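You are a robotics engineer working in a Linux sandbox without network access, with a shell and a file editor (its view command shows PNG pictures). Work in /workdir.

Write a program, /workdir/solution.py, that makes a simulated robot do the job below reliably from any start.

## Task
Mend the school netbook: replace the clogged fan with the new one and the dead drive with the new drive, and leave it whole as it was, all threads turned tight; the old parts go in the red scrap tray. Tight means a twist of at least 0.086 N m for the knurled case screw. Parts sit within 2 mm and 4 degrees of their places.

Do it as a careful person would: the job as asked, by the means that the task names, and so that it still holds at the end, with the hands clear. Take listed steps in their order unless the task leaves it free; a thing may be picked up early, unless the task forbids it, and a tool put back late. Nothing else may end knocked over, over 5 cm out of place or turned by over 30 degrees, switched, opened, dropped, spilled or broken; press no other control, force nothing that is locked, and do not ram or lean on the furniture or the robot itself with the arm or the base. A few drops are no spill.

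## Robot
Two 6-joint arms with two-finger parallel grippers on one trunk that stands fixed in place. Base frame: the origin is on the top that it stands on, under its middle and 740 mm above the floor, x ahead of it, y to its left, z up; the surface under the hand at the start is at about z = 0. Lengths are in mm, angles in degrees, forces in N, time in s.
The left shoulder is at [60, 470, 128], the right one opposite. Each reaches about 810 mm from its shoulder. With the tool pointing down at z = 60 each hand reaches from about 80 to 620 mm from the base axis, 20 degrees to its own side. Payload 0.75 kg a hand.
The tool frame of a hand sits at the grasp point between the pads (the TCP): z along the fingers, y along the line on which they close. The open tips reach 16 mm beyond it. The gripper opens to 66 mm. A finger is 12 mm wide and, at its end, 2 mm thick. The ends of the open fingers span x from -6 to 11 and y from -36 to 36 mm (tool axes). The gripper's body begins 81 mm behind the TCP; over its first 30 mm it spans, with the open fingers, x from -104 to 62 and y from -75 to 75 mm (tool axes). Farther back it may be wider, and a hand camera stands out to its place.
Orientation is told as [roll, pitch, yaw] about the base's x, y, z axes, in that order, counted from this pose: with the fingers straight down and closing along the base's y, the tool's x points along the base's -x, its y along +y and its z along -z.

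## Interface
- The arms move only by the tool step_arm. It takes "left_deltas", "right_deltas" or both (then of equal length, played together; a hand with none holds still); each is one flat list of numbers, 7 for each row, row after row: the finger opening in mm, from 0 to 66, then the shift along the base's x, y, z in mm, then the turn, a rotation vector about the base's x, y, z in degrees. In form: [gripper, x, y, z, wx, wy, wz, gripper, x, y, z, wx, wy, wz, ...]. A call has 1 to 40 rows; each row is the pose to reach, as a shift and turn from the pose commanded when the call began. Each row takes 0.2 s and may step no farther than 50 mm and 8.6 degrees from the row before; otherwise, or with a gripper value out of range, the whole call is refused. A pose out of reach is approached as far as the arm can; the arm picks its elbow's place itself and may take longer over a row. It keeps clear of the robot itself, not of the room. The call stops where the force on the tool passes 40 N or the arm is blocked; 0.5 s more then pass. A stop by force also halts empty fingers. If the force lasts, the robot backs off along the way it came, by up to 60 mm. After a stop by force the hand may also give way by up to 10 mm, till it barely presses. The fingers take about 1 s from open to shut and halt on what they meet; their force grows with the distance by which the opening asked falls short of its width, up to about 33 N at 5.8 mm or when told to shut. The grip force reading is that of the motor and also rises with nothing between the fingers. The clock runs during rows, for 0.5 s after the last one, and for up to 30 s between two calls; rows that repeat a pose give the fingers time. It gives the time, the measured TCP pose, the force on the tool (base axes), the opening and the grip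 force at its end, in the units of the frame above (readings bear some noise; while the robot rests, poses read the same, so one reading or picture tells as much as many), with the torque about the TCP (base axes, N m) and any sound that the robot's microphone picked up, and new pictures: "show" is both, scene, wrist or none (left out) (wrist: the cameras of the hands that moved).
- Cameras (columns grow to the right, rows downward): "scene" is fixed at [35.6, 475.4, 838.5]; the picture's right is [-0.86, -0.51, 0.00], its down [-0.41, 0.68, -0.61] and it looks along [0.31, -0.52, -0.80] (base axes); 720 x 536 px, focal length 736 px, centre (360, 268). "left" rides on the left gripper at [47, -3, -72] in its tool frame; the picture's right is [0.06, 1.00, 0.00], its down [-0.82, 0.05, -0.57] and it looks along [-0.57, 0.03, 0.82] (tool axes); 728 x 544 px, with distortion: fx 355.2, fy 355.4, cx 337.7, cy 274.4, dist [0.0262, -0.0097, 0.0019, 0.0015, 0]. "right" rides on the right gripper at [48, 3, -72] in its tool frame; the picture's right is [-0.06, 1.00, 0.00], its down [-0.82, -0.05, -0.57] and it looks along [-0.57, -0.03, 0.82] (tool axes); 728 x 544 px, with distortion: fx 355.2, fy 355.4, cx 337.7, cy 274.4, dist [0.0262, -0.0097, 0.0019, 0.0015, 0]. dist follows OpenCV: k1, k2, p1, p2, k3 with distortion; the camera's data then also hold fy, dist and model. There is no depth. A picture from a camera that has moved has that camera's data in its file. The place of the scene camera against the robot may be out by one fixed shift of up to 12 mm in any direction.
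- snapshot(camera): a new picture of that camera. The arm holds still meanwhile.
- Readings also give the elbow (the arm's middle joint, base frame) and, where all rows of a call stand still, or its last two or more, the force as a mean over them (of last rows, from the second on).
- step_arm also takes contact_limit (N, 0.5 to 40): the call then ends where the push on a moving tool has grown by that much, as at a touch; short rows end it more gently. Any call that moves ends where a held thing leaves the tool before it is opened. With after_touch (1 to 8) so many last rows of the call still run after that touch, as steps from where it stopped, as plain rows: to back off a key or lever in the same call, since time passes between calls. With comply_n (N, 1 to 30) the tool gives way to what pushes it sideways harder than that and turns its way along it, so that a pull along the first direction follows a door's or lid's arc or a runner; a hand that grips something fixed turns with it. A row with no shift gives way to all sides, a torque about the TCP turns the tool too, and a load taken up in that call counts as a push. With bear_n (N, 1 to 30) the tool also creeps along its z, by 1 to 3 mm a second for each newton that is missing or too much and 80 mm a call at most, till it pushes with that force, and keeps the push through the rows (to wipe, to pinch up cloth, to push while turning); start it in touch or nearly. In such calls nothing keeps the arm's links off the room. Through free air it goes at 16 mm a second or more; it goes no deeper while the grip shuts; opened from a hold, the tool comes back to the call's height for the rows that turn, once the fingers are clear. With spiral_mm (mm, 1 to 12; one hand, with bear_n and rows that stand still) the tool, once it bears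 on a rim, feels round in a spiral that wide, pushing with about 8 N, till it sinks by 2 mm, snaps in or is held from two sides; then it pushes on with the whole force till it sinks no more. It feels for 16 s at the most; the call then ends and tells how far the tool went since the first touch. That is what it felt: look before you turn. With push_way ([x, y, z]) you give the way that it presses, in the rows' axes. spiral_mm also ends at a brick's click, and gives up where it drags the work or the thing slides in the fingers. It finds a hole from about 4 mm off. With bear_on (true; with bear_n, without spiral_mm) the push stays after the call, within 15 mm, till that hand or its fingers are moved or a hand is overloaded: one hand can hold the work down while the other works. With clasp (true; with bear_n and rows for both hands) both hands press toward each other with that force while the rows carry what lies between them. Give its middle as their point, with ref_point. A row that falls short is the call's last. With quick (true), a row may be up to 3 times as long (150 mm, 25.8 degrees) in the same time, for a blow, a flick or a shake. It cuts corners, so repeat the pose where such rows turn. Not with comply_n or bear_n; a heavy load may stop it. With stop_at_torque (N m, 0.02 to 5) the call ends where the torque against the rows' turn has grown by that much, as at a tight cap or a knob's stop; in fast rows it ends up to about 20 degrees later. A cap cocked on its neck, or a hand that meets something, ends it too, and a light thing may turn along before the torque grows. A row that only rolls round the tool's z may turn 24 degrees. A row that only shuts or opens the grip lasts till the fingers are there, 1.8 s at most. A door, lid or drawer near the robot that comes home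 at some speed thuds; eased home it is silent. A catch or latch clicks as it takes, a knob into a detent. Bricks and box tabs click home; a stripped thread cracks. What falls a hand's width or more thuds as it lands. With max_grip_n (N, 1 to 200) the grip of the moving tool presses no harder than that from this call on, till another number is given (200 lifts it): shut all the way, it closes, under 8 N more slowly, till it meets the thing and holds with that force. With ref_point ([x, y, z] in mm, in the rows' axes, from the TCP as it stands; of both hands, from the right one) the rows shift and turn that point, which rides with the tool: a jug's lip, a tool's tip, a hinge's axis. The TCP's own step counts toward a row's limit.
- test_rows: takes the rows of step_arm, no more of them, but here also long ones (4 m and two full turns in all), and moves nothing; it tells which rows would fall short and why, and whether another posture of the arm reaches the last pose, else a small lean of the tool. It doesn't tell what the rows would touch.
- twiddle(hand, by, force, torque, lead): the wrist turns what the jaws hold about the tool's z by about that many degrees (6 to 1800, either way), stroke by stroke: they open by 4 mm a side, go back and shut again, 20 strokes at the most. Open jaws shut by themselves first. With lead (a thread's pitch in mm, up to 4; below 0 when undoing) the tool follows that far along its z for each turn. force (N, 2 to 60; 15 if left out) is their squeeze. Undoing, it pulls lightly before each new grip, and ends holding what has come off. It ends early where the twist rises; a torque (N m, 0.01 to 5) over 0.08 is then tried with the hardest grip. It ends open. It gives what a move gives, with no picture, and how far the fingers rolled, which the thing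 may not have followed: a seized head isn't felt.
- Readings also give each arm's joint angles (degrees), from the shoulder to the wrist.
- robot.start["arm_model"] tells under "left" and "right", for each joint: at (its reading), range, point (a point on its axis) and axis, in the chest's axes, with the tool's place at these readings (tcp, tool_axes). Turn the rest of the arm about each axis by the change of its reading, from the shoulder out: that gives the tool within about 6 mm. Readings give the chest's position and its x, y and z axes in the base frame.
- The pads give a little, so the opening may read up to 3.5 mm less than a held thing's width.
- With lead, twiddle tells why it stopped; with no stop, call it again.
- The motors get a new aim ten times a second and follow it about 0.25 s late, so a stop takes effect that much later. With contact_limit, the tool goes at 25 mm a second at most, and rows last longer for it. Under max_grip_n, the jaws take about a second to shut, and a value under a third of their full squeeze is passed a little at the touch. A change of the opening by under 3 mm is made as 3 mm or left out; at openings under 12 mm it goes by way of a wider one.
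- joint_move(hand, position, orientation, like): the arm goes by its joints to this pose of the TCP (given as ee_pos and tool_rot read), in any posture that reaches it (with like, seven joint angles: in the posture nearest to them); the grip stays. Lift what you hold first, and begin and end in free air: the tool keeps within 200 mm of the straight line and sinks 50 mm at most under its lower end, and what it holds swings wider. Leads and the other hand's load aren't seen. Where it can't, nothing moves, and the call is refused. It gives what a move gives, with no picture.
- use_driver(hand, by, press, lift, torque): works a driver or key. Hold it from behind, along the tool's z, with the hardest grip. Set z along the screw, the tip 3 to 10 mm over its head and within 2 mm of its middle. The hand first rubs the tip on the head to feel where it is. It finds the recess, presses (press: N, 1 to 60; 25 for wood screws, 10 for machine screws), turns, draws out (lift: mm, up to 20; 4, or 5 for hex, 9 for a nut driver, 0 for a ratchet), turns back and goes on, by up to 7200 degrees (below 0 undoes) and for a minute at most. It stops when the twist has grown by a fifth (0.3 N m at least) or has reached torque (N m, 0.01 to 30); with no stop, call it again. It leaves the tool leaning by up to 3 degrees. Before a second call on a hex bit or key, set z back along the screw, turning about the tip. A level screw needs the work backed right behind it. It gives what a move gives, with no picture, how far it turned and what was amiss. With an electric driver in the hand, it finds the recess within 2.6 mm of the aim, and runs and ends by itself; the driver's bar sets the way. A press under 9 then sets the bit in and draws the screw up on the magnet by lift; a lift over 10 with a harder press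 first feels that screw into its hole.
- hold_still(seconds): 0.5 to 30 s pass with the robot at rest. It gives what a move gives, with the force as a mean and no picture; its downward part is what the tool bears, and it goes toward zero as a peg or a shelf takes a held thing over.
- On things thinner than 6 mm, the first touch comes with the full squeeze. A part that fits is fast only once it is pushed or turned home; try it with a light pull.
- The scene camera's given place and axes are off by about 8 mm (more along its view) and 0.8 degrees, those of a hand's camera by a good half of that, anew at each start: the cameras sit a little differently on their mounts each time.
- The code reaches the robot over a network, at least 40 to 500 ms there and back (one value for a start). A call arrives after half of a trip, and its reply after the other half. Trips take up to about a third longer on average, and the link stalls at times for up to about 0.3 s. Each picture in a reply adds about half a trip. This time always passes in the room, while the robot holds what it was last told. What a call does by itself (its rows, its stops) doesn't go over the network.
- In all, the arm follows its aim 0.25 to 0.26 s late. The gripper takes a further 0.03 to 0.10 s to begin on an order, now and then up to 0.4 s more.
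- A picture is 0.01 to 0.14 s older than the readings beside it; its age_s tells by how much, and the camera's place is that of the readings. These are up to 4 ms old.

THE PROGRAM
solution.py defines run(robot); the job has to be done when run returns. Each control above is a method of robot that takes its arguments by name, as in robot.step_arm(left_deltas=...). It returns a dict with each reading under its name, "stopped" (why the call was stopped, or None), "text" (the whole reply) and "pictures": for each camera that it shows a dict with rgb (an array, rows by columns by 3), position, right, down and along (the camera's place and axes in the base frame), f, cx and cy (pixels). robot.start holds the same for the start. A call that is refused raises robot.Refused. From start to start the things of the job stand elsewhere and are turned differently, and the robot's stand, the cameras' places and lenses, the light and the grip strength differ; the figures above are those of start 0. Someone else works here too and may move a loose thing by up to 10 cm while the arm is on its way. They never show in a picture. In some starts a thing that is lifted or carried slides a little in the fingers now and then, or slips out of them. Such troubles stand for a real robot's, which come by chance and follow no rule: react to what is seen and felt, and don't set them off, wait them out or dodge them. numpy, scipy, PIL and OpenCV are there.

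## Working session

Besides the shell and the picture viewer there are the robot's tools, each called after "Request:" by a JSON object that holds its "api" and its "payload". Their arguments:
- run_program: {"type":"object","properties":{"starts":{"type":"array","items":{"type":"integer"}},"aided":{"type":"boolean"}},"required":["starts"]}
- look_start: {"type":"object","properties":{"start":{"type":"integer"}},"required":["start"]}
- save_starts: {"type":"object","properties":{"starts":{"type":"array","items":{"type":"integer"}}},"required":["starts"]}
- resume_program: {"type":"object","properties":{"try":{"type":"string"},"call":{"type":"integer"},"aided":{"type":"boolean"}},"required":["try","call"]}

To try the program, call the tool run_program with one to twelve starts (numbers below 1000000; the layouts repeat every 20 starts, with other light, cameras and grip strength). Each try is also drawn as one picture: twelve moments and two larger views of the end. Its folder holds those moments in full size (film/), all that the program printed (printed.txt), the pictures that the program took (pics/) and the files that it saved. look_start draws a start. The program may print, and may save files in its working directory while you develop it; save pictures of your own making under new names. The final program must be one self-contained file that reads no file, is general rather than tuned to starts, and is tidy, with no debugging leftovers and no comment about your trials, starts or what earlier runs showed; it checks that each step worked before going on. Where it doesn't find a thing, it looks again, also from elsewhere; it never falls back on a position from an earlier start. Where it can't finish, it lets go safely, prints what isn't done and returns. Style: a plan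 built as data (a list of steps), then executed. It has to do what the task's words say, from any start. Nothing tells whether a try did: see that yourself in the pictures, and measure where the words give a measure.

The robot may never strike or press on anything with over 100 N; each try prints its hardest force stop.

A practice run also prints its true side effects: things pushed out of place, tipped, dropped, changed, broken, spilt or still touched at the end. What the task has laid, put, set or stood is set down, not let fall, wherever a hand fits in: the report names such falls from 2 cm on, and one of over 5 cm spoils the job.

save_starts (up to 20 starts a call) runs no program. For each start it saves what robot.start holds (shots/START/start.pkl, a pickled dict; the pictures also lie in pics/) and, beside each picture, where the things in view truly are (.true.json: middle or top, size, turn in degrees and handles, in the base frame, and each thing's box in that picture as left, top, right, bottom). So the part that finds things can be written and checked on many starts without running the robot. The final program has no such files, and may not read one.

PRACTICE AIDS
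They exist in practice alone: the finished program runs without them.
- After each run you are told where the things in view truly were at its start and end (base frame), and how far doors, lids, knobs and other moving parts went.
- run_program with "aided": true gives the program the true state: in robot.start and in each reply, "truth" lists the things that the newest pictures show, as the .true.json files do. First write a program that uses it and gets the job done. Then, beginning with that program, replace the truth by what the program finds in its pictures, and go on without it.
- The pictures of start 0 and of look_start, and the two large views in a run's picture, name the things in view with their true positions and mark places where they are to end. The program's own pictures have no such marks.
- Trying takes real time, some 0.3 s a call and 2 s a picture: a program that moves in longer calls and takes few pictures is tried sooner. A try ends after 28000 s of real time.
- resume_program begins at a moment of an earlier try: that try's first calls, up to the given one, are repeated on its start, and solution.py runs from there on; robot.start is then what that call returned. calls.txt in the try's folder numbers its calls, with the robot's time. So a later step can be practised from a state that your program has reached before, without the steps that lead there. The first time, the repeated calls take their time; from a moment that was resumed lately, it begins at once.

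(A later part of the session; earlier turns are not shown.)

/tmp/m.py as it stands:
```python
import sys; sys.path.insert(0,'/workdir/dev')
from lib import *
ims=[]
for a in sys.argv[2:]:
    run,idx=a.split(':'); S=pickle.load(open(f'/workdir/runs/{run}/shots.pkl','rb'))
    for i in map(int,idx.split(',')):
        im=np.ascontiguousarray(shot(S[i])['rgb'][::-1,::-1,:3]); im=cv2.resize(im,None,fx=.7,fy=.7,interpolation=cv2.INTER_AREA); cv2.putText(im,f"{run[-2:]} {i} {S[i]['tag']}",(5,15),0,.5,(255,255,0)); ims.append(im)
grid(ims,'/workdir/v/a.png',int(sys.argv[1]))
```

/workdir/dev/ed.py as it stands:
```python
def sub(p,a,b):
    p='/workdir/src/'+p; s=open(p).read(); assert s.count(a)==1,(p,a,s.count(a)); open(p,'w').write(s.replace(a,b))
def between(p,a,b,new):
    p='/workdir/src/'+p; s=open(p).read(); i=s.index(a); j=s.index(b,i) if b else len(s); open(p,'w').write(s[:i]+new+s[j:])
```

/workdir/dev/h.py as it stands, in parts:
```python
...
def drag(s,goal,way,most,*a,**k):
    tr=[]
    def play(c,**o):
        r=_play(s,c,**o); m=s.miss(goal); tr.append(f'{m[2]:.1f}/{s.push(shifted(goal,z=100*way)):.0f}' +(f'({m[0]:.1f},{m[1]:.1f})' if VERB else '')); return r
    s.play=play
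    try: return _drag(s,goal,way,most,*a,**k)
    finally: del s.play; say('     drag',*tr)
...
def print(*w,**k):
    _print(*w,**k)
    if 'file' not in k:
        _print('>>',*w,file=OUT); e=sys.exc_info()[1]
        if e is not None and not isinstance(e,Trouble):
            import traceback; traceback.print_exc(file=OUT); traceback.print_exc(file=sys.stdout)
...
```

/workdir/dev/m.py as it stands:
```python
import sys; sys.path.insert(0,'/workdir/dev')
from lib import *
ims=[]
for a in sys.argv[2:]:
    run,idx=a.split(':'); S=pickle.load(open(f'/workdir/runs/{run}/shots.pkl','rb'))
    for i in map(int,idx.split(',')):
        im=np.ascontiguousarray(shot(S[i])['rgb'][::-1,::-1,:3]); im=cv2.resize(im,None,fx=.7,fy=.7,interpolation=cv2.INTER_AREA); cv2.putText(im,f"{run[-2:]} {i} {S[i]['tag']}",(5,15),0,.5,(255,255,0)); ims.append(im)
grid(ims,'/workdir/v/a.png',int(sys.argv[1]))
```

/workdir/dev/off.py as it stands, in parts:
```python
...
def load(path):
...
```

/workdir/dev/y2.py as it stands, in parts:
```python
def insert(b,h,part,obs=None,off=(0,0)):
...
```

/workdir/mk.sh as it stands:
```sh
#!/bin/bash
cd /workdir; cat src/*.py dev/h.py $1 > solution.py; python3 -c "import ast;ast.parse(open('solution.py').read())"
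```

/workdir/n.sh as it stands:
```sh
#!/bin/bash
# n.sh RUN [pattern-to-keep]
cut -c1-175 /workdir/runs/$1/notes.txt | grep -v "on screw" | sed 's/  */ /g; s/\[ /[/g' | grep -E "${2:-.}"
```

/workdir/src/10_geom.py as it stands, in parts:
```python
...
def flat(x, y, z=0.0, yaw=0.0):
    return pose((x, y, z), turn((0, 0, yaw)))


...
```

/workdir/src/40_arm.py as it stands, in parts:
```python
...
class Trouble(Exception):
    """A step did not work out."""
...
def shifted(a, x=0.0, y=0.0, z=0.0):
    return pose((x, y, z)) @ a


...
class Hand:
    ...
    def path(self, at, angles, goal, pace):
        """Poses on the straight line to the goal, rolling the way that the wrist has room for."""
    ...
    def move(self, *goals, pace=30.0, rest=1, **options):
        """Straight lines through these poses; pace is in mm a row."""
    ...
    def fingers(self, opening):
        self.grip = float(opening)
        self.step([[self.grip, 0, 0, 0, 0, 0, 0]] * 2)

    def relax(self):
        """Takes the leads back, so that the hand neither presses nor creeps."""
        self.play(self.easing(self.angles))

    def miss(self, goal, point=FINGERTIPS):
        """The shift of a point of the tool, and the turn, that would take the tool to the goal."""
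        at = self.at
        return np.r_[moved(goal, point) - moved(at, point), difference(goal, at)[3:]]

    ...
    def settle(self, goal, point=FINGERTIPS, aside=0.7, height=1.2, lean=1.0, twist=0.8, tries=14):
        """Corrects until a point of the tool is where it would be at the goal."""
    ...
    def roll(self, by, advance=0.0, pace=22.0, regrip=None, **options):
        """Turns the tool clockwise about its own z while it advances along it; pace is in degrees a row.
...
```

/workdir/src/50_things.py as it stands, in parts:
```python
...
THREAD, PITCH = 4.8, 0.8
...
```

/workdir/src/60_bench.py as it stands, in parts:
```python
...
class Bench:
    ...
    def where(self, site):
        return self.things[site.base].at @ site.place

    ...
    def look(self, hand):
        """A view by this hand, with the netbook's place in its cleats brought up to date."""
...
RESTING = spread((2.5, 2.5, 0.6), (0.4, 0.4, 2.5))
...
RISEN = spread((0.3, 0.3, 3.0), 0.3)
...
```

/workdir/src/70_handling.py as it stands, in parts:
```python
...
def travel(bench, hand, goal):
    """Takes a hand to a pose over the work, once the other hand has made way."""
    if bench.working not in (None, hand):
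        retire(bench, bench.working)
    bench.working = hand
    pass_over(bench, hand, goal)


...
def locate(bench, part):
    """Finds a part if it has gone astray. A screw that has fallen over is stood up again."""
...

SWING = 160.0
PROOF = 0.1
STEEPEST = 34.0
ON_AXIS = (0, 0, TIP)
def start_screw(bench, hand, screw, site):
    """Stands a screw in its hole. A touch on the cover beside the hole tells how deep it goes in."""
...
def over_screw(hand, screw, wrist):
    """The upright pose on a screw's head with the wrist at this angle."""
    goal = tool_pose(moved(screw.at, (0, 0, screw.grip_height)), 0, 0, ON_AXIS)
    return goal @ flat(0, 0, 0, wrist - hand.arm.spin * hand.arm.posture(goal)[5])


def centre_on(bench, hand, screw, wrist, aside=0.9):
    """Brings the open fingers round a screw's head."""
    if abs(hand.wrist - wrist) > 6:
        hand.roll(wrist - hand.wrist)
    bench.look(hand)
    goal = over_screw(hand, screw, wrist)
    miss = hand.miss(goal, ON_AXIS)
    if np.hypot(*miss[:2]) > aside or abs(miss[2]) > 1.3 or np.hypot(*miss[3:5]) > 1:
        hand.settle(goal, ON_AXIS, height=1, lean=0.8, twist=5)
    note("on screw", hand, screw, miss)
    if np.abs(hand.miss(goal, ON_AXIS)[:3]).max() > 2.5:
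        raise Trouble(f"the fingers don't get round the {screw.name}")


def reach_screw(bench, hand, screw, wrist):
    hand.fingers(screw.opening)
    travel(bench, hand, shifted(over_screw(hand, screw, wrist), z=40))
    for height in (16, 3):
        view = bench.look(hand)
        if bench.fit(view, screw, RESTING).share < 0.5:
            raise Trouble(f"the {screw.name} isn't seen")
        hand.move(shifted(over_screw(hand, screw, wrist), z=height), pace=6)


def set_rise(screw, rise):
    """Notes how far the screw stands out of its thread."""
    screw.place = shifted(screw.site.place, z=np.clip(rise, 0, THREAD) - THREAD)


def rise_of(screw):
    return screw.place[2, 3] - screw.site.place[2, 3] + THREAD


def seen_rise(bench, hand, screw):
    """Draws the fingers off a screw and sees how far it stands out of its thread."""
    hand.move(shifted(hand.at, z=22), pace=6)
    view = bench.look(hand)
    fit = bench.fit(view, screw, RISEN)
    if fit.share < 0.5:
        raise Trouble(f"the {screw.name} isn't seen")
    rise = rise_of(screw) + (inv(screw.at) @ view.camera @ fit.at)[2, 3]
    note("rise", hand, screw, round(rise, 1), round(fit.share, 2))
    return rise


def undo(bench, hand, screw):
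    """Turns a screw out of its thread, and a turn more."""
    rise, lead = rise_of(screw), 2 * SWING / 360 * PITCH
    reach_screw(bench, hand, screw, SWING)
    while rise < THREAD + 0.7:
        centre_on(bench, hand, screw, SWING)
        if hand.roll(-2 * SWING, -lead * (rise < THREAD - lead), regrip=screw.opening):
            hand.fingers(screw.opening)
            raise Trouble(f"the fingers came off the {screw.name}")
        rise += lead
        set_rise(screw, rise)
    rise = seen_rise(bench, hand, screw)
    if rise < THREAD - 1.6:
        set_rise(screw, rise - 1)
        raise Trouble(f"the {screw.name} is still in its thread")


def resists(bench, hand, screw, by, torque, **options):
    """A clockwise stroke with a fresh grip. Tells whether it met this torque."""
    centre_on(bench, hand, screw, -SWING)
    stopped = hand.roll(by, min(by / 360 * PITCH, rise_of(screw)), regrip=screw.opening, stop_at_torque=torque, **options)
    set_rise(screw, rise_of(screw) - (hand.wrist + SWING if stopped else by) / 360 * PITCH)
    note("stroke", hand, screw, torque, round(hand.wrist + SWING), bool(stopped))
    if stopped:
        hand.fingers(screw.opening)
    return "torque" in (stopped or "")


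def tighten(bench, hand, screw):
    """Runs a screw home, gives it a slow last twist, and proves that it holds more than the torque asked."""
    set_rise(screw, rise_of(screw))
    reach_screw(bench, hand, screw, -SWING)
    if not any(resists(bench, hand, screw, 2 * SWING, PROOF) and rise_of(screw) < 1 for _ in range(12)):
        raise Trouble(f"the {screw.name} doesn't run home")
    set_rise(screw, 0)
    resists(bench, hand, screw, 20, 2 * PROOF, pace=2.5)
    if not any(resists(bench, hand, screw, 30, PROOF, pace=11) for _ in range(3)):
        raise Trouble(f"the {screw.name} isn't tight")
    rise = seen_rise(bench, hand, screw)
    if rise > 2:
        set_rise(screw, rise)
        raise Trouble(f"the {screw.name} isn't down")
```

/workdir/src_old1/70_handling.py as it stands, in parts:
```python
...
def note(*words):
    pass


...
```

```bash
cd /workdir && cat > dev/t11.py <<'E'
import pickle,glob,sys,numpy as np
np.set_printoptions(precision=1,suppress=True,linewidth=170)
for run in sys.argv[1:]:
  for d in sorted(glob.glob(f'/workdir/runs/{run}_start*')):
    L=pickle.load(open(d+'/log.pkl','rb')); last={}; out={'left':[],'right':[]}
    for n,k,r in L:
        if 'left_ee_pos' not in r: continue
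        for h in out:
            p=np.array(r[h+'_ee_pos']); rows=np.reshape(k.get(h+'_deltas',[]),(-1,7))
            if len(rows)>30 and rows[0,0]==0 and rows[-1,0]>20 and not r['stopped']: out[h].append(p-last[h]-rows[-1,1:4])
            last[h]=p
    print(d[14:],*[f"{h[0]} n{len(v)} rms {np.sqrt((np.array(v)**2).mean(0))} max {np.linalg.norm(v,axis=1).max():.1f}" for h,v in out.items() if v])
E
python3 dev/t11.py 026 028
```

```text
026_start1 l n14 rms [1.  1.5 0.6] max 2.8 r n14 rms [1.2 1.2 0.5] max 4.3
026_start10 l n14 rms [1.1 1.3 0.4] max 3.6 r n15 rms [0.8 0.8 0.8] max 3.3
026_start11 l n14 rms [0.9 1.9 0.6] max 3.7 r n14 rms [0.9 0.9 0.6] max 2.3
026_start3 l n15 rms [1.2 1.4 0.9] max 4.1 r n14 rms [0.8 0.5 0.4] max 1.8
026_start4 l n14 rms [0.8 1.8 0.7] max 3.4 r n14 rms [0.9 0.8 0.5] max 2.0
026_start6 l n14 rms [0.9 1.3 1.4] max 4.1 r n14 rms [1.1 1.8 0.8] max 3.8
026_start7 l n14 rms [1.  0.9 0.5] max 2.1 r n14 rms [1.4 1.3 1. ] max 3.7
026_start9 l n8 rms [1.1 2.1 1.3] max 4.0 r n8 rms [0.6 1.5 1.4] max 4.3
028_start0 l n8 rms [1.  1.5 1.7] max 4.6 r n8 rms [1.4 2.  1.9] max 5.2
028_start1 r n1 rms [ 5.8  1.4 22.5] max 23.3
028_start2 l n8 rms [0.7 1.2 0.9] max 3.2 r n9 rms [1.8 2.1 9.3] max 28.2
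028_start3 l n8 rms [1.6 2.9 1.7] max 5.0 r n8 rms [0.4 1.  1.2] max 2.8
028_start4 l n8 rms [1.4 1.5 1.4] max 5.1 r n8 rms [1.5 1.6 1.6] max 5.4
028_start5 l n8 rms [1.6 1.2 1. ] max 3.0 r n10 rms [2.4 1.1 8. ] max 25.0
028_start6 l n8 rms [1.2 1.1 1.9] max 4.6 r n9 rms [2.8 2.  9.4] max 28.6
028_start7 l n8 rms [1.5 2.9 3.4] max 7.2 r n8 rms [0.4 0.5 0.3] max 1.1
```

```bash
cd /workdir && for s in 1 3 5; do echo "--- $s"; ./n.sh 028_start$s 'DROP battery|(found|sighted).* battery|>>.*battery (is|bet)|round the battery|!!' | cut -c1-125 | tail -9; done; for s in 0 2 4 6; do echo "--- $s"; ./n.sh 028_start$s 'DROP|(found|sighted) ' | cut -c1-125 | tail -3; done;  python3 - <<'E'
import pickle
for s,n in ((0,'clogged fan'),(2,'new drive'),(4,'clogged fan'),(6,'new drive'),(1,'long-life battery'),(3,'long-life battery'),(5,'long-life battery')):
    L=pickle.load(open(f'/workdir/runs/028_start{s}/log.pkl','rb')); t=[x for l in L[-40:] for x in l[2].get('truth',[]) if x['name']==n][-1]
    S=pickle.load(open(f'/workdir/runs/028_start{s}/shots.pkl','rb')); drop=[i for i,l in enumerate(L) if l[0]=='hold_still'][-1]
    print(s,n,t['centre'],t['yaw'],t['tilt'],'first shot',[i for i,x in enumerate(S) if int(x['tag'])>drop][0],len(S))
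E
```

```text
--- 1
[81] sighted L65.9 battery [-148.3 -1.3 38.6 -14.6 0.2 -179.4] T[-210,-156,20]y13t54
[101] found L65.9 battery [63.6 -4.5 28.4 0.1 -2.7 0.1] T[-210,-156,20]y13t54
[104] sighted R65.7 battery [64.0 4.2 29.6 0.0 -2.7 0.0] T[-210,-156,20]y13t54
[106] sighted R65.7 battery [68.4 1.1 35.3 0.6 -0.3 -180.0] T[-210,-156,20]y13t54
>> take the battery out: the battery is out of the right hand's reach
>> take the battery out: the battery is out of the right hand's reach
>> take the battery out: the battery is out of the right hand's reach
>> take the battery out: the battery is out of the right hand's reach
>> take the battery out: the battery is out of the right hand's reach
--- 3
 !! [935] None stopped in row 2 (right hand): the force on the tool passed its limit at 40 N (the reading
 !! [938] None stopped in row 3 (right hand): the force on the tool passed its limit at 45 N (the reading
>> put the battery in: the fingers don't get round the battery
 !! [951] None stopped in row 2 (right hand): the force on the tool passed its limit at 42 N (the reading
 !! [954] None stopped in row 3 (right hand): the force on the tool passed its limit at 55 N (the reading
>> put the battery in: the fingers don't get round the battery
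 !! [965] None stopped in row 2 (right hand): the force on the tool passed its limit at 40 N (the reading
 !! [968] None stopped in row 3 (right hand): the force on the tool passed its limit at 46 N (the reading
>> put the battery in: the fingers don't get round the battery
--- 5
>> put the battery in: the battery isn't between the fingers
 !! [897] None stopped in row 4 (right hand): the force on the tool passed its limit at 40 N (the reading
 !! [903] None stopped in row 2 (right hand): the force on the tool passed its limit at 40 N (the reading
>> put the battery in: the fingers don't get round the battery
>> put the battery in: the battery isn't between the fingers
 !! [944] None stopped in row 2 (right hand): the force on the tool passed its limit at 40 N (the reading
>> put the battery in: the fingers don't get round the battery
 !! [961] None stopped in row 2 (right hand): the force on the tool passed its limit at 47 N (the reading
>> put the battery in: the fingers don't get round the battery
--- 0
[292] sighted R65.5 cover [-55.4 -178.2 38.3 13.3 -0.1 -0.0] T[-55,-180,46]y0t13
[294] sighted R65.5 cover [-55.1 -181.6 37.2 14.5 -0.3 0.3] T[-55,-180,46]y0t13
DROP clogged fan [24.5 161.0 59.7]
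--- 2
[937] found R65.9 new drive [2.3 -153.7 39.0 3.5 0.2 -8.1] T[2,-157,38]y-6t32
[986] found R65.9 new drive [2.3 -153.9 39.3 3.9 -0.6 -8.1] T[2,-157,38]y-6t32
[1035] found R65.9 new drive [4.3 -151.3 21.8 2.1 -2.1 -8.9] T[2,-157,38]y-6t32
--- 4
[470] found clogged fan [9.2 111.0 41.6 -2.3 0.0 -178.7] T[7,121,55]y0t0
[525] found clogged fan [14.3 111.8 26.0 1.0 1.3 -179.4] T[7,121,55]y0t0
[580] found clogged fan [9.2 111.0 41.5 -2.4 0.1 -179.1] T[7,121,55]y0t0
--- 6
[644] found R66.0 new drive [7.3 -157.0 33.3 5.2 0.7 -11.7] T[6,-162,37]y-10t30
[695] found R66.0 new drive [7.5 -156.7 33.1 5.2 -0.6 -11.4] T[6,-162,37]y-10t30
[746] found R66.0 new drive [7.5 -156.8 32.2 5.1 0.3 -11.7] T[6,-162,37]y-10t30
0 clogged fan [357.0, 172.0, 31.0] 90.0 146 first shot 73 168
2 new drive [347.0, -202.0, 38.0] -96.0 32 first shot 231 336
4 clogged fan [352.0, 76.0, 55.0] -90.0 0 first shot 73 183
6 new drive [351.0, -207.0, 37.0] -100.0 30 first shot 119 224
1 long-life battery [85.0, -151.0, 20.0] -77.0 54 first shot 11 36
3 long-life battery [211.0, -133.0, 27.0] 104.0 0 first shot 195 213
5 long-life battery [343.0, -85.0, 75.0] 84.0 33 first shot 183 207
```

```bash
cd /workdir && cat > /tmp/e3.py <<'E'
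import sys; sys.path.insert(0,'/workdir/dev')
from ed import *
sub('70_handling.py','''        hand.settle(goal, ON_AXIS, height=1, lean=0.8, twist=5)
''','''        hand.settle(goal, ON_AXIS, height=1, lean=0.8, twist=5)
        hand.relax()
''')
between('70_handling.py','def reach_screw(','def set_rise(','''def spot_screw(bench, hand, screw, cov):
    """Where a screw shows in its hole."""
    view = bench.look(hand)
    fit = bench.fit(view, screw, cov)
    screw.astray = fit.share < 0.5
    if screw.astray:
        raise Trouble(f"the {screw.name} isn't seen")
    return view.camera @ fit.at


def in_its_hole(bench, screw):
    """Whether a screw stands in its hole. If it was missed there, it is searched for."""
    if screw.astray:
        place = screw.place
        locate(bench, screw)
        if np.linalg.norm((screw.at - bench.where(screw.site))[:2, 3]) < 4:
            screw.place, screw.holder = place, bench.netbook
    return screw.holder is bench.netbook


def reach_screw(bench, hand, screw, wrist):
    hand.fingers(screw.opening)
    travel(bench, hand, shifted(over_screw(hand, screw, wrist), z=40))
    for height in (16, 3):
        spot_screw(bench, hand, screw, RESTING)
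        hand.move(shifted(over_screw(hand, screw, wrist), z=height), pace=6)


''')
between('70_handling.py','def seen_rise(','def resists(','''def seen_rise(bench, hand, screw):
    """Draws the fingers off a screw and sees how far it stands out of its thread."""
    hand.move(shifted(hand.at, z=22), pace=6)
    rise = rise_of(screw) + (spot_screw(bench, hand, screw, RISEN) - screw.at)[2, 3]
    note("rise", hand, screw, round(rise, 1))
    return rise


def loosen(bench, hand, screw, rise):
    """A stroke that brings a screw to this rise. Where it may come free, the hand bears down to keep it in its hole."""
    centre_on(bench, hand, screw, SWING)
    hand.fingers(0)
    begin, before = hand.at, rise_of(screw)
    set_rise(screw, rise)
    lift, loose = rise_of(screw) - before, rise > THREAD - 1
    stopped = hand.roll(-2 * SWING, 1.5 if loose else -lift)
    if loose:
        goal = shifted(begin @ flat(0, 0, 0, hand.wrist - SWING), z=lift + 0.7)
        note("loose", hand, screw, hand.miss(goal, ON_AXIS))
        hand.drag(goal, -1, 3, 2, ON_AXIS)
        hand.relax()
    hand.fingers(screw.opening)
    if stopped:
        raise Trouble(f"the {screw.name} doesn't turn")


def undo(bench, hand, screw):
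    """Turns a screw out of its thread, and a turn more."""
    if not in_its_hole(bench, screw):
        return
    reach_screw(bench, hand, screw, SWING)
    for rise in np.arange(rise_of(screw), THREAD + 0.7, STROKE):
        loosen(bench, hand, screw, rise + STROKE)
    rise = seen_rise(bench, hand, screw)
    if rise < THREAD - 1.6:
        set_rise(screw, rise - 1)
        raise Trouble(f"the {screw.name} is still in its thread")


''')
sub('70_handling.py','''SWING = 160.0
''','''SWING = 160.0
STROKE = 2 * SWING / 360 * PITCH
''')
sub('70_handling.py','''    set_rise(screw, rise_of(screw))
''','''    if not in_its_hole(bench, screw):
        start_screw(bench, bench.hands["left"], screw, screw.site)
    set_rise(screw, rise_of(screw))
''')
E
python3 /tmp/e3.py; ./mk.sh dev/none.py
```

```text
(no output)
```

Request:
{"api": "run_program", "payload": {"starts": [7,8,12,13,14,15,16,17], "aided": true}}

```text
start 7: the program ran to its end; ended at 1188 s after 696 calls; force stops 0; side effects: none; picture: runs/029_start7/film.png
truly, at the start (base frame, mm): new fan middle [410.0, -245.0, 25.0], turned -90.0 degrees; new drive middle [410.0, -350.0, 24.0], turned -90.0 degrees; service cover middle [321.0, -45.0, 54.0], turned -90.0 degrees; knurled case screw middle [277.0, 58.0, 52.0], turned -90.0 degrees; knurled case screw middle [277.0, -148.0, 52.0], turned -90.0 degrees; long-life battery middle [407.0, -45.0, 47.0], turned -90.0 degrees; clogged fan middle [320.0, 5.0, 41.0], turned -90.0 degrees; scrap tray top [390.0, 215.0, 16.0], turned -90.0 degrees; school netbook middle [345.0, -45.0, 33.0], turned -90.0 degrees; blue work board middle [340.0, -45.0, 11.0], turned -90.0 degrees; red scrap tray middle [390.0, 215.0, 23.0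], turned -90.0 degrees; netbook leaflet middle [608.0, -60.0, 133.0], turned -89.0 degrees
truly, at the end (base frame, mm): new fan middle [320.0, 6.0, 41.0], turned -90.0 degrees; service cover middle [322.0, -44.0, 54.0], turned -90.0 degrees; knurled case screw middle [256.0, 199.0, 24.0], turned -53.0 degrees; knurled case screw middle [284.0, 158.0, 22.0], turned 151.0 degrees; long-life battery middle [117.0, -169.0, 15.0], turned -70.0 degrees; clogged fan middle [389.0, 258.0, 21.0], turned -90.0 degrees; dead drive middle [390.0, 182.0, 20.0], turned -90.0 degrees; scrap tray top [391.0, 215.0, 16.0], turned -90.0 degrees; red scrap tray middle [391.0, 215.0, 23.0], turned -90.0 degrees; school netbook middle [346.0, -44.0, 33.0], turned -90.0 degrees; blue work board middle [340.0, -45.0, 11.0], turned -90.0 degrees; netbook leaflet middle [608.0, -60.0, 133.0], turned -89.0 degrees
start the right screw: the right screw isn't where it was
start the right screw: the right screw misses its hole
start the right screw: the right screw misses its hole
start the right screw: the right screw doesn't lie as it should
start the right screw: the right screw isn't where it was
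start the right screw: no hand gets at the fallen right screw
Not done: start the right screw; start the left screw; tighten the left screw; tighten the right screw; put the battery in; check the work; take the hands away

start 8: the program ran to its end; ended at 1299 s after 784 calls; force stops 0; side effects: none; picture: runs/029_start8/film.png
truly, at the start (base frame, mm): new fan middle [410.0, -195.0, 25.0], turned -90.0 degrees; new drive middle [410.0, -300.0, 24.0], turned -90.0 degrees; service cover middle [322.0, 5.0, 54.0], turned -90.0 degrees; knurled case screw middle [277.0, 108.0, 52.0], turned -90.0 degrees; knurled case screw middle [277.0, -98.0, 52.0], turned -90.0 degrees; long-life battery middle [407.0, 5.0, 47.0], turned -90.0 degrees; clogged fan middle [320.0, 55.0, 41.0], turned -90.0 degrees; scrap tray top [390.0, 265.0, 16.0], turned -90.0 degrees; school netbook middle [345.0, 5.0, 33.0], turned -90.0 degrees; blue work board middle [340.0, 5.0, 11.0], turned -90.0 degrees; red scrap tray middle [390.0, 265.0, 23.0], turned -90.0 degrees; netbook leaflet middle [605.0, 5.0, 133.0], turned -90.0 degrees
truly, at the end (base frame, mm): new fan middle [320.0, 56.0, 41.0], turned -90.0 degrees; service cover middle [321.0, 6.0, 54.0], turned -90.0 degrees; knurled case screw middle [277.0, 109.0, 52.0], turned -37.0 degrees; knurled case screw middle [278.0, -97.0, 52.0], turned -68.0 degrees; long-life battery middle [408.0, 6.0, 47.0], turned -90.0 degrees; clogged fan middle [391.0, 306.0, 21.0], turned -90.0 degrees; dead drive middle [389.0, 233.0, 20.0], turned -90.0 degrees; scrap tray top [390.0, 265.0, 16.0], turned -90.0 degrees; red scrap tray middle [390.0, 265.0, 23.0], turned -90.0 degrees; school netbook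 middle [345.0, 6.0, 33.0], turned -90.0 degrees; blue work board middle [340.0, 5.0, 11.0], turned -90.0 degrees; netbook leaflet middle [605.0, 5.0, 133.0], turned -90.0 degrees
The netbook is mended.

start 12: the program ran to its end; ended at 1157 s after 796 calls; force stops 0; side effects: none; picture: runs/029_start12/film.png
truly, at the start (base frame, mm): new fan middle [410.0, -245.0, 25.0], turned -90.0 degrees; new drive middle [410.0, -350.0, 24.0], turned -90.0 degrees; service cover middle [321.0, -45.0, 54.0], turned -90.0 degrees; knurled case screw middle [277.0, 58.0, 52.0], turned -90.0 degrees; knurled case screw middle [277.0, -148.0, 52.0], turned -90.0 degrees; long-life battery middle [407.0, -45.0, 47.0], turned -90.0 degrees; clogged fan middle [320.0, 5.0, 41.0], turned -90.0 degrees; scrap tray top [390.0, 215.0, 16.0], turned -90.0 degrees; school netbook middle [345.0, -45.0, 33.0], turned -90.0 degrees; red scrap tray middle [390.0, 215.0, 23.0], turned -90.0 degrees; blue work board middle [340.0, -45.0, 11.0], turned -90.0 degrees; netbook leaflet middle [613.0, -42.0, 133.0], turned -91.0 degrees
truly, at the end (base frame, mm): new fan middle [320.0, 5.0, 41.0], turned -90.0 degrees; service cover middle [322.0, -45.0, 54.0], turned -90.0 degrees; knurled case screw middle [277.0, 58.0, 52.0], turned -20.0 degrees; knurled case screw middle [277.0, -148.0, 52.0], turned -52.0 degrees; long-life battery middle [408.0, -45.0, 47.0], turned -90.0 degrees; clogged fan middle [390.0, 257.0, 21.0], turned -90.0 degrees; dead drive middle [391.0, 183.0, 20.0], turned -90.0 degrees; scrap tray top [391.0, 215.0, 16.0], turned -90.0 degrees; red scrap tray middle [391.0, 215.0, 23.0], turned -90.0 degrees; school netbook middle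 [345.0, -45.0, 33.0], turned -90.0 degrees; blue work board middle [340.0, -45.0, 11.0], turned -90.0 degrees; netbook leaflet middle [613.0, -42.0, 133.0], turned -91.0 degrees
start the right screw: the right screw isn't where it was
The netbook is mended.

start 13: the program ran to its end; ended at 1167 s after 769 calls; force stops 0; side effects: none; picture: runs/029_start13/film.png
truly, at the start (base frame, mm): new fan middle [410.0, -245.0, 25.0], turned -90.0 degrees; new drive middle [410.0, -350.0, 24.0], turned -90.0 degrees; service cover middle [321.0, -45.0, 54.0], turned -90.0 degrees; knurled case screw middle [277.0, 58.0, 52.0], turned -90.0 degrees; knurled case screw middle [277.0, -148.0, 52.0], turned -90.0 degrees; long-life battery middle [407.0, -45.0, 47.0], turned -90.0 degrees; clogged fan middle [320.0, 5.0, 41.0], turned -90.0 degrees; scrap tray top [390.0, 215.0, 16.0], turned -90.0 degrees; school netbook middle [345.0, -45.0, 33.0], turned -90.0 degrees; red scrap tray middle [390.0, 215.0, 23.0], turned -90.0 degrees; blue work board middle [340.0, -45.0, 11.0], turned -90.0 degrees; netbook leaflet middle [607.0, -38.0, 133.0], turned -89.0 degrees
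truly, at the end (base frame, mm): new fan middle [321.0, 6.0, 41.0], turned -90.0 degrees; service cover middle [323.0, -45.0, 54.0], turned -90.0 degrees; knurled case screw middle [277.0, 58.0, 52.0], turned -78.0 degrees; knurled case screw middle [278.0, -148.0, 52.0], turned -63.0 degrees; long-life battery middle [408.0, -44.0, 47.0], turned -90.0 degrees; clogged fan middle [390.0, 257.0, 21.0], turned -90.0 degrees; dead drive middle [390.0, 182.0, 20.0], turned -90.0 degrees; scrap tray top [390.0, 215.0, 16.0], turned -90.0 degrees; red scrap tray middle [390.0, 215.0, 23.0], turned -90.0 degrees; school netbook middle [346.0, -45.0, 33.0], turned -90.0 degrees; blue work board middle [340.0, -45.0, 11.0], turned -90.0 degrees; netbook leaflet middle [607.0, -38.0, 133.0], turned -89.0 degrees
The netbook is mended.

start 14: the program ran to its end; ended at 1681 s after 802 calls; force stops 0; side effects: none; picture: runs/029_start14/film.png
truly, at the start (base frame, mm): new fan middle [410.0, -245.0, 25.0], turned -90.0 degrees; new drive middle [410.0, -350.0, 24.0], turned -90.0 degrees; service cover middle [321.0, -45.0, 54.0], turned -90.0 degrees; knurled case screw middle [277.0, 58.0, 52.0], turned -90.0 degrees; knurled case screw middle [277.0, -148.0, 52.0], turned -90.0 degrees; long-life battery middle [407.0, -45.0, 47.0], turned -90.0 degrees; clogged fan middle [320.0, 5.0, 41.0], turned -90.0 degrees; scrap tray top [390.0, 215.0, 16.0], turned -90.0 degrees; school netbook middle [345.0, -45.0, 33.0], turned -90.0 degrees; blue work board middle [340.0, -45.0, 11.0], turned -90.0 degrees; red scrap tray middle [390.0, 215.0, 23.0], turned -90.0 degrees; netbook leaflet middle [613.0, -33.0, 133.0], turned -90.0 degrees
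truly, at the end (base frame, mm): new fan middle [319.0, 5.0, 41.0], turned -90.0 degrees; service cover middle [321.0, -45.0, 54.0], turned -90.0 degrees; knurled case screw middle [255.0, 201.0, 24.0], turned -53.0 degrees; knurled case screw middle [255.0, 146.0, 24.0], turned -67.0 degrees; long-life battery middle [117.0, -172.0, 15.0], turned -70.0 degrees; clogged fan middle [392.0, 256.0, 21.0], turned -90.0 degrees; dead drive middle [391.0, 182.0, 20.0], turned -91.0 degrees; scrap tray top [391.0, 215.0, 16.0], turned -90.0 degrees; red scrap tray middle [391.0, 215.0, 23.0], turned -90.0 degrees; school netbook middle [344.0, -44.0, 33.0], turned -90.0 degrees; blue work board middle [340.0, -45.0, 11.0], turned -90.0 degrees; netbook leaflet middle [613.0, -33.0, 133.0], turned -90.0 degrees
stand the right screw in a holder: the right screw doesn't lie as it should
start the right screw: the right screw isn't where it was
start the right screw: the right screw isn't where it was
start the right screw: the right screw isn't where it was
start the right screw: the right screw isn't where it was
start the right screw: the right screw isn't where it was
start the right screw: the right screw isn't found
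Not done: start the right screw; start the left screw; tighten the left screw; tighten the right screw; put the battery in; check the work; take the hands away

start 15: the program ran to its end; ended at 1213 s after 798 calls; force stops 0; side effects: none; picture: runs/029_start15/film.png
truly, at the start (base frame, mm): new fan middle [410.0, -245.0, 25.0], turned -90.0 degrees; new drive middle [410.0, -350.0, 24.0], turned -90.0 degrees; service cover middle [321.0, -45.0, 54.0], turned -90.0 degrees; knurled case screw middle [277.0, 58.0, 52.0], turned -90.0 degrees; knurled case screw middle [277.0, -148.0, 52.0], turned -90.0 degrees; long-life battery middle [407.0, -45.0, 47.0], turned -90.0 degrees; clogged fan middle [320.0, 5.0, 41.0], turned -90.0 degrees; scrap tray top [390.0, 215.0, 16.0], turned -90.0 degrees; red scrap tray middle [390.0, 215.0, 23.0], turned -90.0 degrees; school netbook middle [345.0, -45.0, 33.0], turned -90.0 degrees; blue work board middle [340.0, -45.0, 11.0], turned -90.0 degrees; netbook leaflet middle [605.0, -45.0, 133.0], turned -90.0 degrees
truly, at the end (base frame, mm): new fan middle [321.0, 5.0, 41.0], turned -90.0 degrees; service cover middle [322.0, -45.0, 54.0], turned -90.0 degrees; knurled case screw middle [256.0, 201.0, 24.0], turned -58.0 degrees; knurled case screw middle [270.0, -152.0, 59.0], turned 169.0 degrees; long-life battery middle [117.0, -167.0, 15.0], turned -70.0 degrees; clogged fan middle [389.0, 258.0, 21.0], turned -90.0 degrees; dead drive middle [392.0, 181.0, 20.0], turned -90.0 degrees; scrap tray top [390.0, 215.0, 16.0], turned -90.0 degrees; red scrap tray middle [390.0, 215.0, 23.0], turned -90.0 degrees; school netbook middle [346.0, -45.0, 33.0], turned -90.0 degrees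; blue work board middle [340.0, -45.0, 11.0], turned -90.0 degrees; netbook leaflet middle [605.0, -45.0, 133.0], turned -90.0 degrees
start the right screw: the right screw doesn't lie as it should
start the right screw: the right screw misses its hole
start the right screw: the right screw misses its hole
start the right screw: the right screw misses its hole
start the right screw: the right screw misses its hole
start the right screw: the right screw misses its hole
put back what the left hand holds: the right screw doesn't go down
put back what the left hand holds: the right screw doesn't go down
put back what the left hand holds: the right screw doesn't go down
put back what the left hand holds: the right screw doesn't go down
put back what the left hand holds: the right screw doesn't go down
put back what the left hand holds: the right screw doesn't go down
Not done: start the right screw; start the left screw; tighten the left screw; tighten the right screw; put the battery in; check the work; take the hands away

start 16: the program ran to its end; ended at 1419 s after 908 calls; force stops 0; side effects: none; picture: runs/029_start16/film.png
truly, at the start (base frame, mm): new fan middle [410.0, -245.0, 25.0], turned -90.0 degrees; new drive middle [410.0, -350.0, 24.0], turned -90.0 degrees; service cover middle [322.0, -45.0, 54.0], turned -90.0 degrees; knurled case screw middle [277.0, 58.0, 52.0], turned -90.0 degrees; knurled case screw middle [277.0, -148.0, 52.0], turned -90.0 degrees; long-life battery middle [407.0, -45.0, 47.0], turned -90.0 degrees; clogged fan middle [320.0, 5.0, 41.0], turned -90.0 degrees; scrap tray top [390.0, 215.0, 16.0], turned -90.0 degrees; school netbook middle [345.0, -45.0, 33.0], turned -90.0 degrees; red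 scrap tray middle [390.0, 215.0, 23.0], turned -90.0 degrees; blue work board middle [340.0, -45.0, 11.0], turned -90.0 degrees; netbook leaflet middle [605.0, -45.0, 133.0], turned -90.0 degrees
truly, at the end (base frame, mm): new fan middle [320.0, 5.0, 41.0], turned -90.0 degrees; service cover middle [321.0, -46.0, 54.0], turned -90.0 degrees; knurled case screw middle [276.0, 57.0, 52.0], turned 89.0 degrees; knurled case screw middle [278.0, -149.0, 52.0], turned -58.0 degrees; long-life battery middle [407.0, -45.0, 47.0], turned -89.0 degrees; clogged fan middle [391.0, 256.0, 21.0], turned -90.0 degrees; dead drive middle [391.0, 181.0, 20.0], turned -91.0 degrees; scrap tray top [390.0, 215.0, 16.0], turned -90.0 degrees; red scrap tray middle [390.0, 215.0, 23.0], turned -90.0 degrees; school netbook middle [345.0, -45.0, 33.0], turned -90.0 degrees; blue work board middle [340.0, -45.0, 11.0], turned -90.0 degrees; netbook leaflet middle [605.0, -45.0, 133.0], turned -90.0 degrees
undo the left screw: the left screw is still in its thread
start the left screw: the left screw misses its hole
start the left screw: the left screw misses its hole
The netbook is mended.

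start 17: the program ran to its end; ended at 1168 s after 780 calls; force stops 0; side effects: none; picture: runs/029_start17/film.png
truly, at the start (base frame, mm): new fan middle [410.0, -245.0, 25.0], turned -90.0 degrees; new drive middle [410.0, -350.0, 24.0], turned -90.0 degrees; service cover middle [321.0, -45.0, 54.0], turned -90.0 degrees; knurled case screw middle [277.0, 58.0, 52.0], turned -90.0 degrees; knurled case screw middle [277.0, -148.0, 52.0], turned -90.0 degrees; long-life battery middle [407.0, -45.0, 47.0], turned -90.0 degrees; clogged fan middle [320.0, 5.0, 41.0], turned -90.0 degrees; scrap tray top [390.0, 215.0, 16.0], turned -90.0 degrees; red scrap tray middle [390.0, 215.0, 23.0], turned -90.0 degrees; school netbook middle [345.0, -45.0, 33.0], turned -90.0 degrees; blue work board middle [340.0, -45.0, 11.0], turned -90.0 degrees; netbook leaflet middle [605.0, -45.0, 133.0], turned -90.0 degrees
truly, at the end (base frame, mm): new fan middle [321.0, 5.0, 41.0], turned -90.0 degrees; service cover middle [322.0, -46.0, 54.0], turned -90.0 degrees; knurled case screw middle [255.0, 201.0, 24.0], turned -54.0 degrees; knurled case screw middle [255.0, 151.0, 29.0], turned -69.0 degrees; long-life battery middle [117.0, -171.0, 15.0], turned -70.0 degrees; clogged fan middle [392.0, 256.0, 21.0], turned -90.0 degrees; dead drive middle [391.0, 182.0, 20.0], turned -90.0 degrees; scrap tray top [390.0, 215.0, 16.0], turned -90.0 degrees; red scrap tray middle [390.0, 215.0, 23.0], turned -90.0 degrees; school netbook middle [346.0, -45.0, 33.0], turned -90.0 degrees; blue work board middle [340.0, -45.0, 11.0], turned -90.0 degrees; netbook leaflet middle [605.0, -45.0, 133.0], turned -90.0 degrees
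start the right screw: the right screw misses its hole
start the right screw: the right screw misses its hole
start the right screw: the right screw misses its hole
start the right screw: the right screw misses its hole
start the right screw: the right screw misses its hole
start the right screw: the right screw misses its hole
put back what the left hand holds: the right screw doesn't go down
put back what the left hand holds: the right screw doesn't go down
put back what the left hand holds: the right screw doesn't go down
put back what the left hand holds: the right screw doesn't go down
put back what the left hand holds: the right screw doesn't go down
put back what the left hand holds: the right screw doesn't go down
Not done: start the right screw; start the left screw; tighten the left screw; tighten the right screw; put the battery in; check the work; take the hands away
```

```bash
cd /workdir && for s in 17 15; do echo "--- $s"; sed -n '/start the right screw call/,$p' runs/029_start$s/notes.txt | cut -c1-190 | sed 's/  */ /g; s/\[ /[/g; s/right screw//' | head -17; done; echo; ./n.sh 029_start14 'right screw' | sed 's/right screw//' | sed -n '6,22p' | cut -c1-150
```

```text
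--- 17
== 12 start the  call 519 t=828.1
 no fix #88
 no fix #89
[535] gripped L16.2  [-89.9 191.1 14.1 -0.0 -0.2 0.1] T[-90,191,24]y21t0 [0.5 0.4 -0.3 0.3 0.1 -0.1] [0.2 0.1 -0.5 0.2 0.1 -0.1]
 drag 7.3/-1 5.3/2 3.2/1 0.9/1 0.3/-1
[541] lifted L16.2  [-91.1 192.2 23.9 0.1 0.1 15.2] T[-91,192,34]y35t2 [1.2 -0.6 0.3 -0.6 -0.4 -0.1]
[542] in hand L16.2  [-91.1 191.9 23.7 0.1 0.0 15.2] T[-91,192,34]y35t2 22 23 25 [-0.2 -0.3 -0.0 -0.0 -0.0 -0.0]
[544] in hand L16.2  [-71.2 -96.1 55.2 0.5 0.5 0.5] T[-71,-93,69]y17t31 7 13 22 [0.1 0.3 -1.9 -0.6 0.0 0.0]
 drag -3.8/3 3.5/9
[547] down L16.2  [-59.6 -104.2 45.0 0.4 0.1 0.4] T[-60,-101,59]y17t31 [1.0 1.0 5.0 -0.4 -0.1 0.0]
[549] in hand L16.2  [-57.7 -105.5 58.7 -0.1 -0.5 0.4] T[-58,-103,67]y17t30 9 10 23 [0.0 0.0 0.0 0.0 0.0 0.0]
 drag -4.7/7 -4.5/12
[553] down L16.2  [-67.2 -103.5 49.8 0.2 -0.0 0.6] T[-68,-100,58]y17t32 [0.4 0.2 -3.0 -0.2 0.0 -0.1]
>> start the : the right screw misses its hole
[556] in hand L16.2  [-67.9 -104.4 66.2 0.1 0.0 0.3] T[-68,-101,75]y17t32 9 8 23 [0.0 0.0 0.0 0.0 0.0 0.0]
 drag -1.4/-9 -1.4/-8 -1.4/-7 -1.4/-7 -1.4/-8 -1.4/-11 -1.2/-7 -1.2/-1 -1.6/5
[566] down L16.2  [-58.0 -104.4 50.1 -0.3 -0.1 0.2] T[-59,-101,58]y16t32 [-0.6 1.1 -0.1 0.3 0.1 0.2]
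--- 15
== 12 start the  call 482 t=775.5
 no fix #89
[494] gripped L16.3  [-90.2 189.8 14.5 -0.0 -0.4 0.2] T[-90,190,24]y36t0 [-0.6 0.3 0.6 -0.1 0.4 -0.2] [-0.4 0.1 0.6 -0.1 0.4 -0.2]
 drag 9.0/-0 6.5/-1 4.6/-2 2.0/-2 -0.2/-2
[500] lifted L16.3  [-89.3 190.8 25.1 -0.5 -0.4 15.4] T[-89,191,35]y56t9 [-0.5 0.1 -0.2 -0.2 0.0 0.2]
 no fix #90
[501] in hand L16.3  [-89.3 191.2 24.9 -0.5 -0.4 15.4] T[-89,191,35]y56t9 18 18 23 [0.1 0.4 -0.2 -0.0 0.0 -0.0]
[503] in hand L16.3  [-73.1 -94.6 54.5 1.9 0.4 0.1] T[-73,-90,67]y52t43 5 11 23 [0.0 0.0 0.0 0.0 0.0 0.0]
 drag 1.7/-1
[506] down L16.3  [-57.2 -102.7 46.8 0.1 0.2 0.3] T[-57,-97,59]y52t42 [-1.1 -0.1 3.2 -0.1 -0.2 0.1]
[508] in hand L16.3  [-56.2 -103.1 59.3 -0.2 -0.0 0.6] T[-56,-98,69]y52t41 3 8 23 [0.0 0.0 0.0 0.0 -0.0 -0.0]
 drag -4.0/-4 -3.0/-3 -3.0/-2 -3.2/-3 -3.2/0 -2.9/2 -2.8/7
[518] down L16.3  [-66.1 -105.4 48.1 -0.7 -0.3 0.4] T[-67,-99,57]y53t43 [-0.2 2.5 -1.3 0.7 0.3 -0.0]
[522] let go L30.3  [-66.5 -103.0 46.8 -0.0 0.0 0.4] T[-67,-99,57]y52t46 False [-0.0 -0.0 0.0 -0.0 -0.0 0.0]
>> start the : the right screw doesn't lie as it should
[526] found R65.9  [-66.8 -91.5 50.0 45.0 2.3 0.9] T[-67,-99,57]y52t46
[528] sighted R65.9  [-67.5 -90.9 51.0 46.4 -1.8 15.1] T[-67,-99,57]y52t46

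== 5 stand the  in a holder call 259 t=462.1
[271] gripped L16.5  [-68.6 -102.9 46.6 -0.0 -0.1 0.2] T[-69,-103,56]y31t0 [0.0 -0.1 0.6 -0.1 0.0 -0.2] [-0.1 -0.4 0.6 -0.2 0.0 -0.2]
[274] lifted L16.5  [-67.7 -102.8 61.3 -0.7 0.0 13.6] T[-68,-103,71]y38t1 [0.2 0.7 -3.7 0.3 0.2 -0.1]
[275] in hand L16.5  [-67.5 -103.4 61.3 -0.7 -0.0 13.6] T[-68,-103,71]y38t1 19 21 23 [-0.1 -0.2 -0.0 -0.0 -0.0 -0.0]
[277] in hand L16.5  [-88.3 190.9 38.1 -0.2 -0.3 -0.0] T[-89,191,48]y24t0 16 16 23 [-0.0 -0.0 -0.0 0.0 -0.0 -0.0]
[300] down L16.2  [-89.8 189.2 14.2 -0.3 -0.0 0.0] T[-90,189,24]y23t0 [-0.1 0.9 0.6 0.3 0.0 -0.0]
[304] let go L30.5  [-89.9 190.1 14.8 0.0 0.0 0.0] T[-90,190,24]y23t0 False [0.0 0.0 0.0 0.0 0.0 0.0]
>> stand the  in a holder: the right screw doesn't lie as it should
[309] found L66.1  [-89.4 189.2 15.0 0.0 -0.9 0.0] T[-90,190,24]y23t0
[313] sighted L66.1  [-89.4 189.2 14.8 -0.1 -1.0 0.0] T[-90,190,24]y23t0
[315] sighted L66.1  [-89.4 190.2 15.0 3.2 -1.3 -0.0] T[-90,190,24]y23t0
[327] gripped L16.2  [-89.6 188.5 15.9 0.1 0.2 0.3] T[-90,190,24]y23t0 [-0.1 -0.1 0.5 0.3 0.2 0.0] [0.0 0.0 -0.3 0.4 0.2 0.0]
[332] lifted L16.2  [-89.1 188.7 26.7 -0.1 0.2 15.6] T[-90,190,35]y38t0 [0.2 -0.4 -0.3 -0.1 -0.1 -0.0]
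[333] in hand L16.2  [-89.4 189.2 26.7 -0.1 0.2 15.6] T[-90,190,35]y38t0 21 21 26 [-0.0 0.2 -0.1 -0.0 -0.0 -0.0]
[335] in hand L16.2  [-90.6 191.9 36.3 0.3 -0.1 0.1] T[-91,193,45]y23t0 22 22 26 [-0.0 0.0 0.0 -0.0 -0.0 0.0]
[343] down L16.2  [-89.4 190.0 15.3 0.1 -0.3 0.2] T[-90,191,24]y23t0 [-0.5 0.1 -0.5 -0.1 0.3 -0.2]
[347] let go L30.2  [-89.8 190.7 15.4 -0.2 0.0 0.0] T[-90,191,24]y23t0 True [0.1 0.6 0.6 -0.2 0.0 0.0]
```

```bash
cd /workdir && grep -n -i "screw" keep/src026/50_things.py | cut -c1-220; for s in 7 12 14 16; do echo "--- $s"; ./n.sh 029_start$s '>>|no fix|rise|in hand.*screw' | cut -c1-130 | sed 's/screw//g' | tail -n +3 | grep -B2 -A1 '>>' | head -12; done
```

```text
30:SCREW = np.vstack([ring(0, 0, 18.3, 7.35, LIGHT, 0.15), ring(0, 0, 17.3, 8.88, DARK, 0.25),
32:SCREW_BODIES = [(-a, a, -b, b, 8.6, 17.2) for a, b in ((8.3, 2.2), (7.4, 4.3), (6.1, 6.1), (4.3, 7.4), (2.2, 8.3))]
116:        Part("left screw", SCREW, SCREW_BODIES, "left hole", 17, 13, 10.8),
117:        Part("right screw", SCREW, SCREW_BODIES, "right hole", 17, 13, 10.8),
125:    for name in ("left screw", "right screw"):
--- 7
 no fix #84
 no fix #87
>> start the right : the right  isn't where it was
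 no fix #97
--
[535] in hand L16.4 right  [-69.7 -98.7 59.3 1.2 0.4 0.6] T[-70,-91,69]y72t70 2 3 26 [0.0 0.0 0.0 0.0 -0.0 -0.0]
[541] in hand L16.4 right  [-58.8 -105.2 59.8 -1.3 -0.3 0.2] T[-59,-97,68]y71t69 4 6 26 [0.0 0.0 0.0 -0.0 0.0 0.0]
>> start the right : the right  misses its hole
[553] in hand L16.4 right  [-65.9 -102.3 66.1 -0.0 -0.3 0.4] T[-66,-94,76]y77t76 4 6 26 [0.0 0.0 0.0 -0.0 0.0 0.0]
[562] in hand L16.4 right  [-57.7 -102.4 56.7 0.4 -0.3 0.5] T[-58,-94,66]y78t77 3 7 27 [0.0 0.0 0.0 0.0 -0.0 -0.0]
>> start the right : the right  misses its hole
[590] in hand L16.4 right  [-67.9 -103.6 67.0 -0.5 0.0 0.1] T[-68,-95,76]y79t78 2 9 24 [0.0 0.0 0.0 0.0 -0.0 -0.0]
--- 12
 no fix #83
 no fix #84
>> start the right : the right  isn't where it was
 no fix #93
--
[666] rise L30.4 left  [-67.7 103.5 42.0 -0.0 0.0 0.1] T[-68,103,52]y70t0 0.2
[720] rise R30.4 right  [-68.5 -103.8 42.0 -0.0 0.0 -0.3] T[-69,-104,52]y38t0 0.4
>> The netbook is mended.
--- 14
 no fix #45
[277] in hand L16.5 right  [-88.3 190.9 38.1 -0.2 -0.3 -0.0] T[-89,191,48]y24t0 16 16 23 [-0.0 -0.0 -0.0 0.0 -0.0 -0.0]
>> stand the right  in a holder: the right  doesn't lie as it should
[333] in hand L16.2 right  [-89.4 189.2 26.7 -0.1 0.2 15.6] T[-90,190,35]y38t0 21 21 26 [-0.0 0.2 -0.1 -0.0 -0.0 -0.0]
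--
 no fix #94
 no fix #95
>> start the right : the right  isn't where it was
>> start the right : the right  isn't where it was
>> start the right : the right  isn't where it was
>> start the right : the right  isn't where it was
>> start the right : the right  isn't where it was
--- 16
>> undo the left : the left  is still in its thread
[261] rise L30.4 left  [-68.4 104.1 46.8 -0.0 0.0 -0.1] T[-68,104,56]y186t0 3.4
--
[641] in hand L16.5 left  [-68.1 104.5 61.4 0.0 -0.1 0.6] T[-68,105,70]y186t0 27 27 28 [-0.0 -0.0 -0.0 0.0 0.0 0.0]
[647] in hand L16.5 left  [-60.5 103.5 58.1 0.3 0.1 0.1] T[-61,104,67]y186t1 25 26 27 [-0.0 0.1 0.0 -0.0 -0.0 -0.0]
>> start the left : the left  misses its hole
[658] in hand L16.5 left  [-68.4 103.3 64.7 -0.2 -0.4 0.0] T[-69,104,74]y186t1 27 28 27 [-0.0 0.1 0.0 -0.0 -0.0 0.0]
[666] in hand L16.5 left  [-60.7 104.8 56.6 0.3 0.3 -0.1] T[-61,106,66]y186t1 27 27 27 [-0.0 0.0 0.0 -0.0 0.0 0.0]
>> start the left : the left  misses its hole
[675] in hand L16.5 left  [-69.4 104.9 64.2 -0.1 -0.1 0.2] T[-70,106,74]y187t1 27 28 27 [-0.0 0.0 0.0 -0.0 0.0 -0.0]
--
[748] rise L30.4 left  [-68.9 101.9 42.0 0.0 0.0 0.4] T[-69,102,52]y179t0 0.2
```

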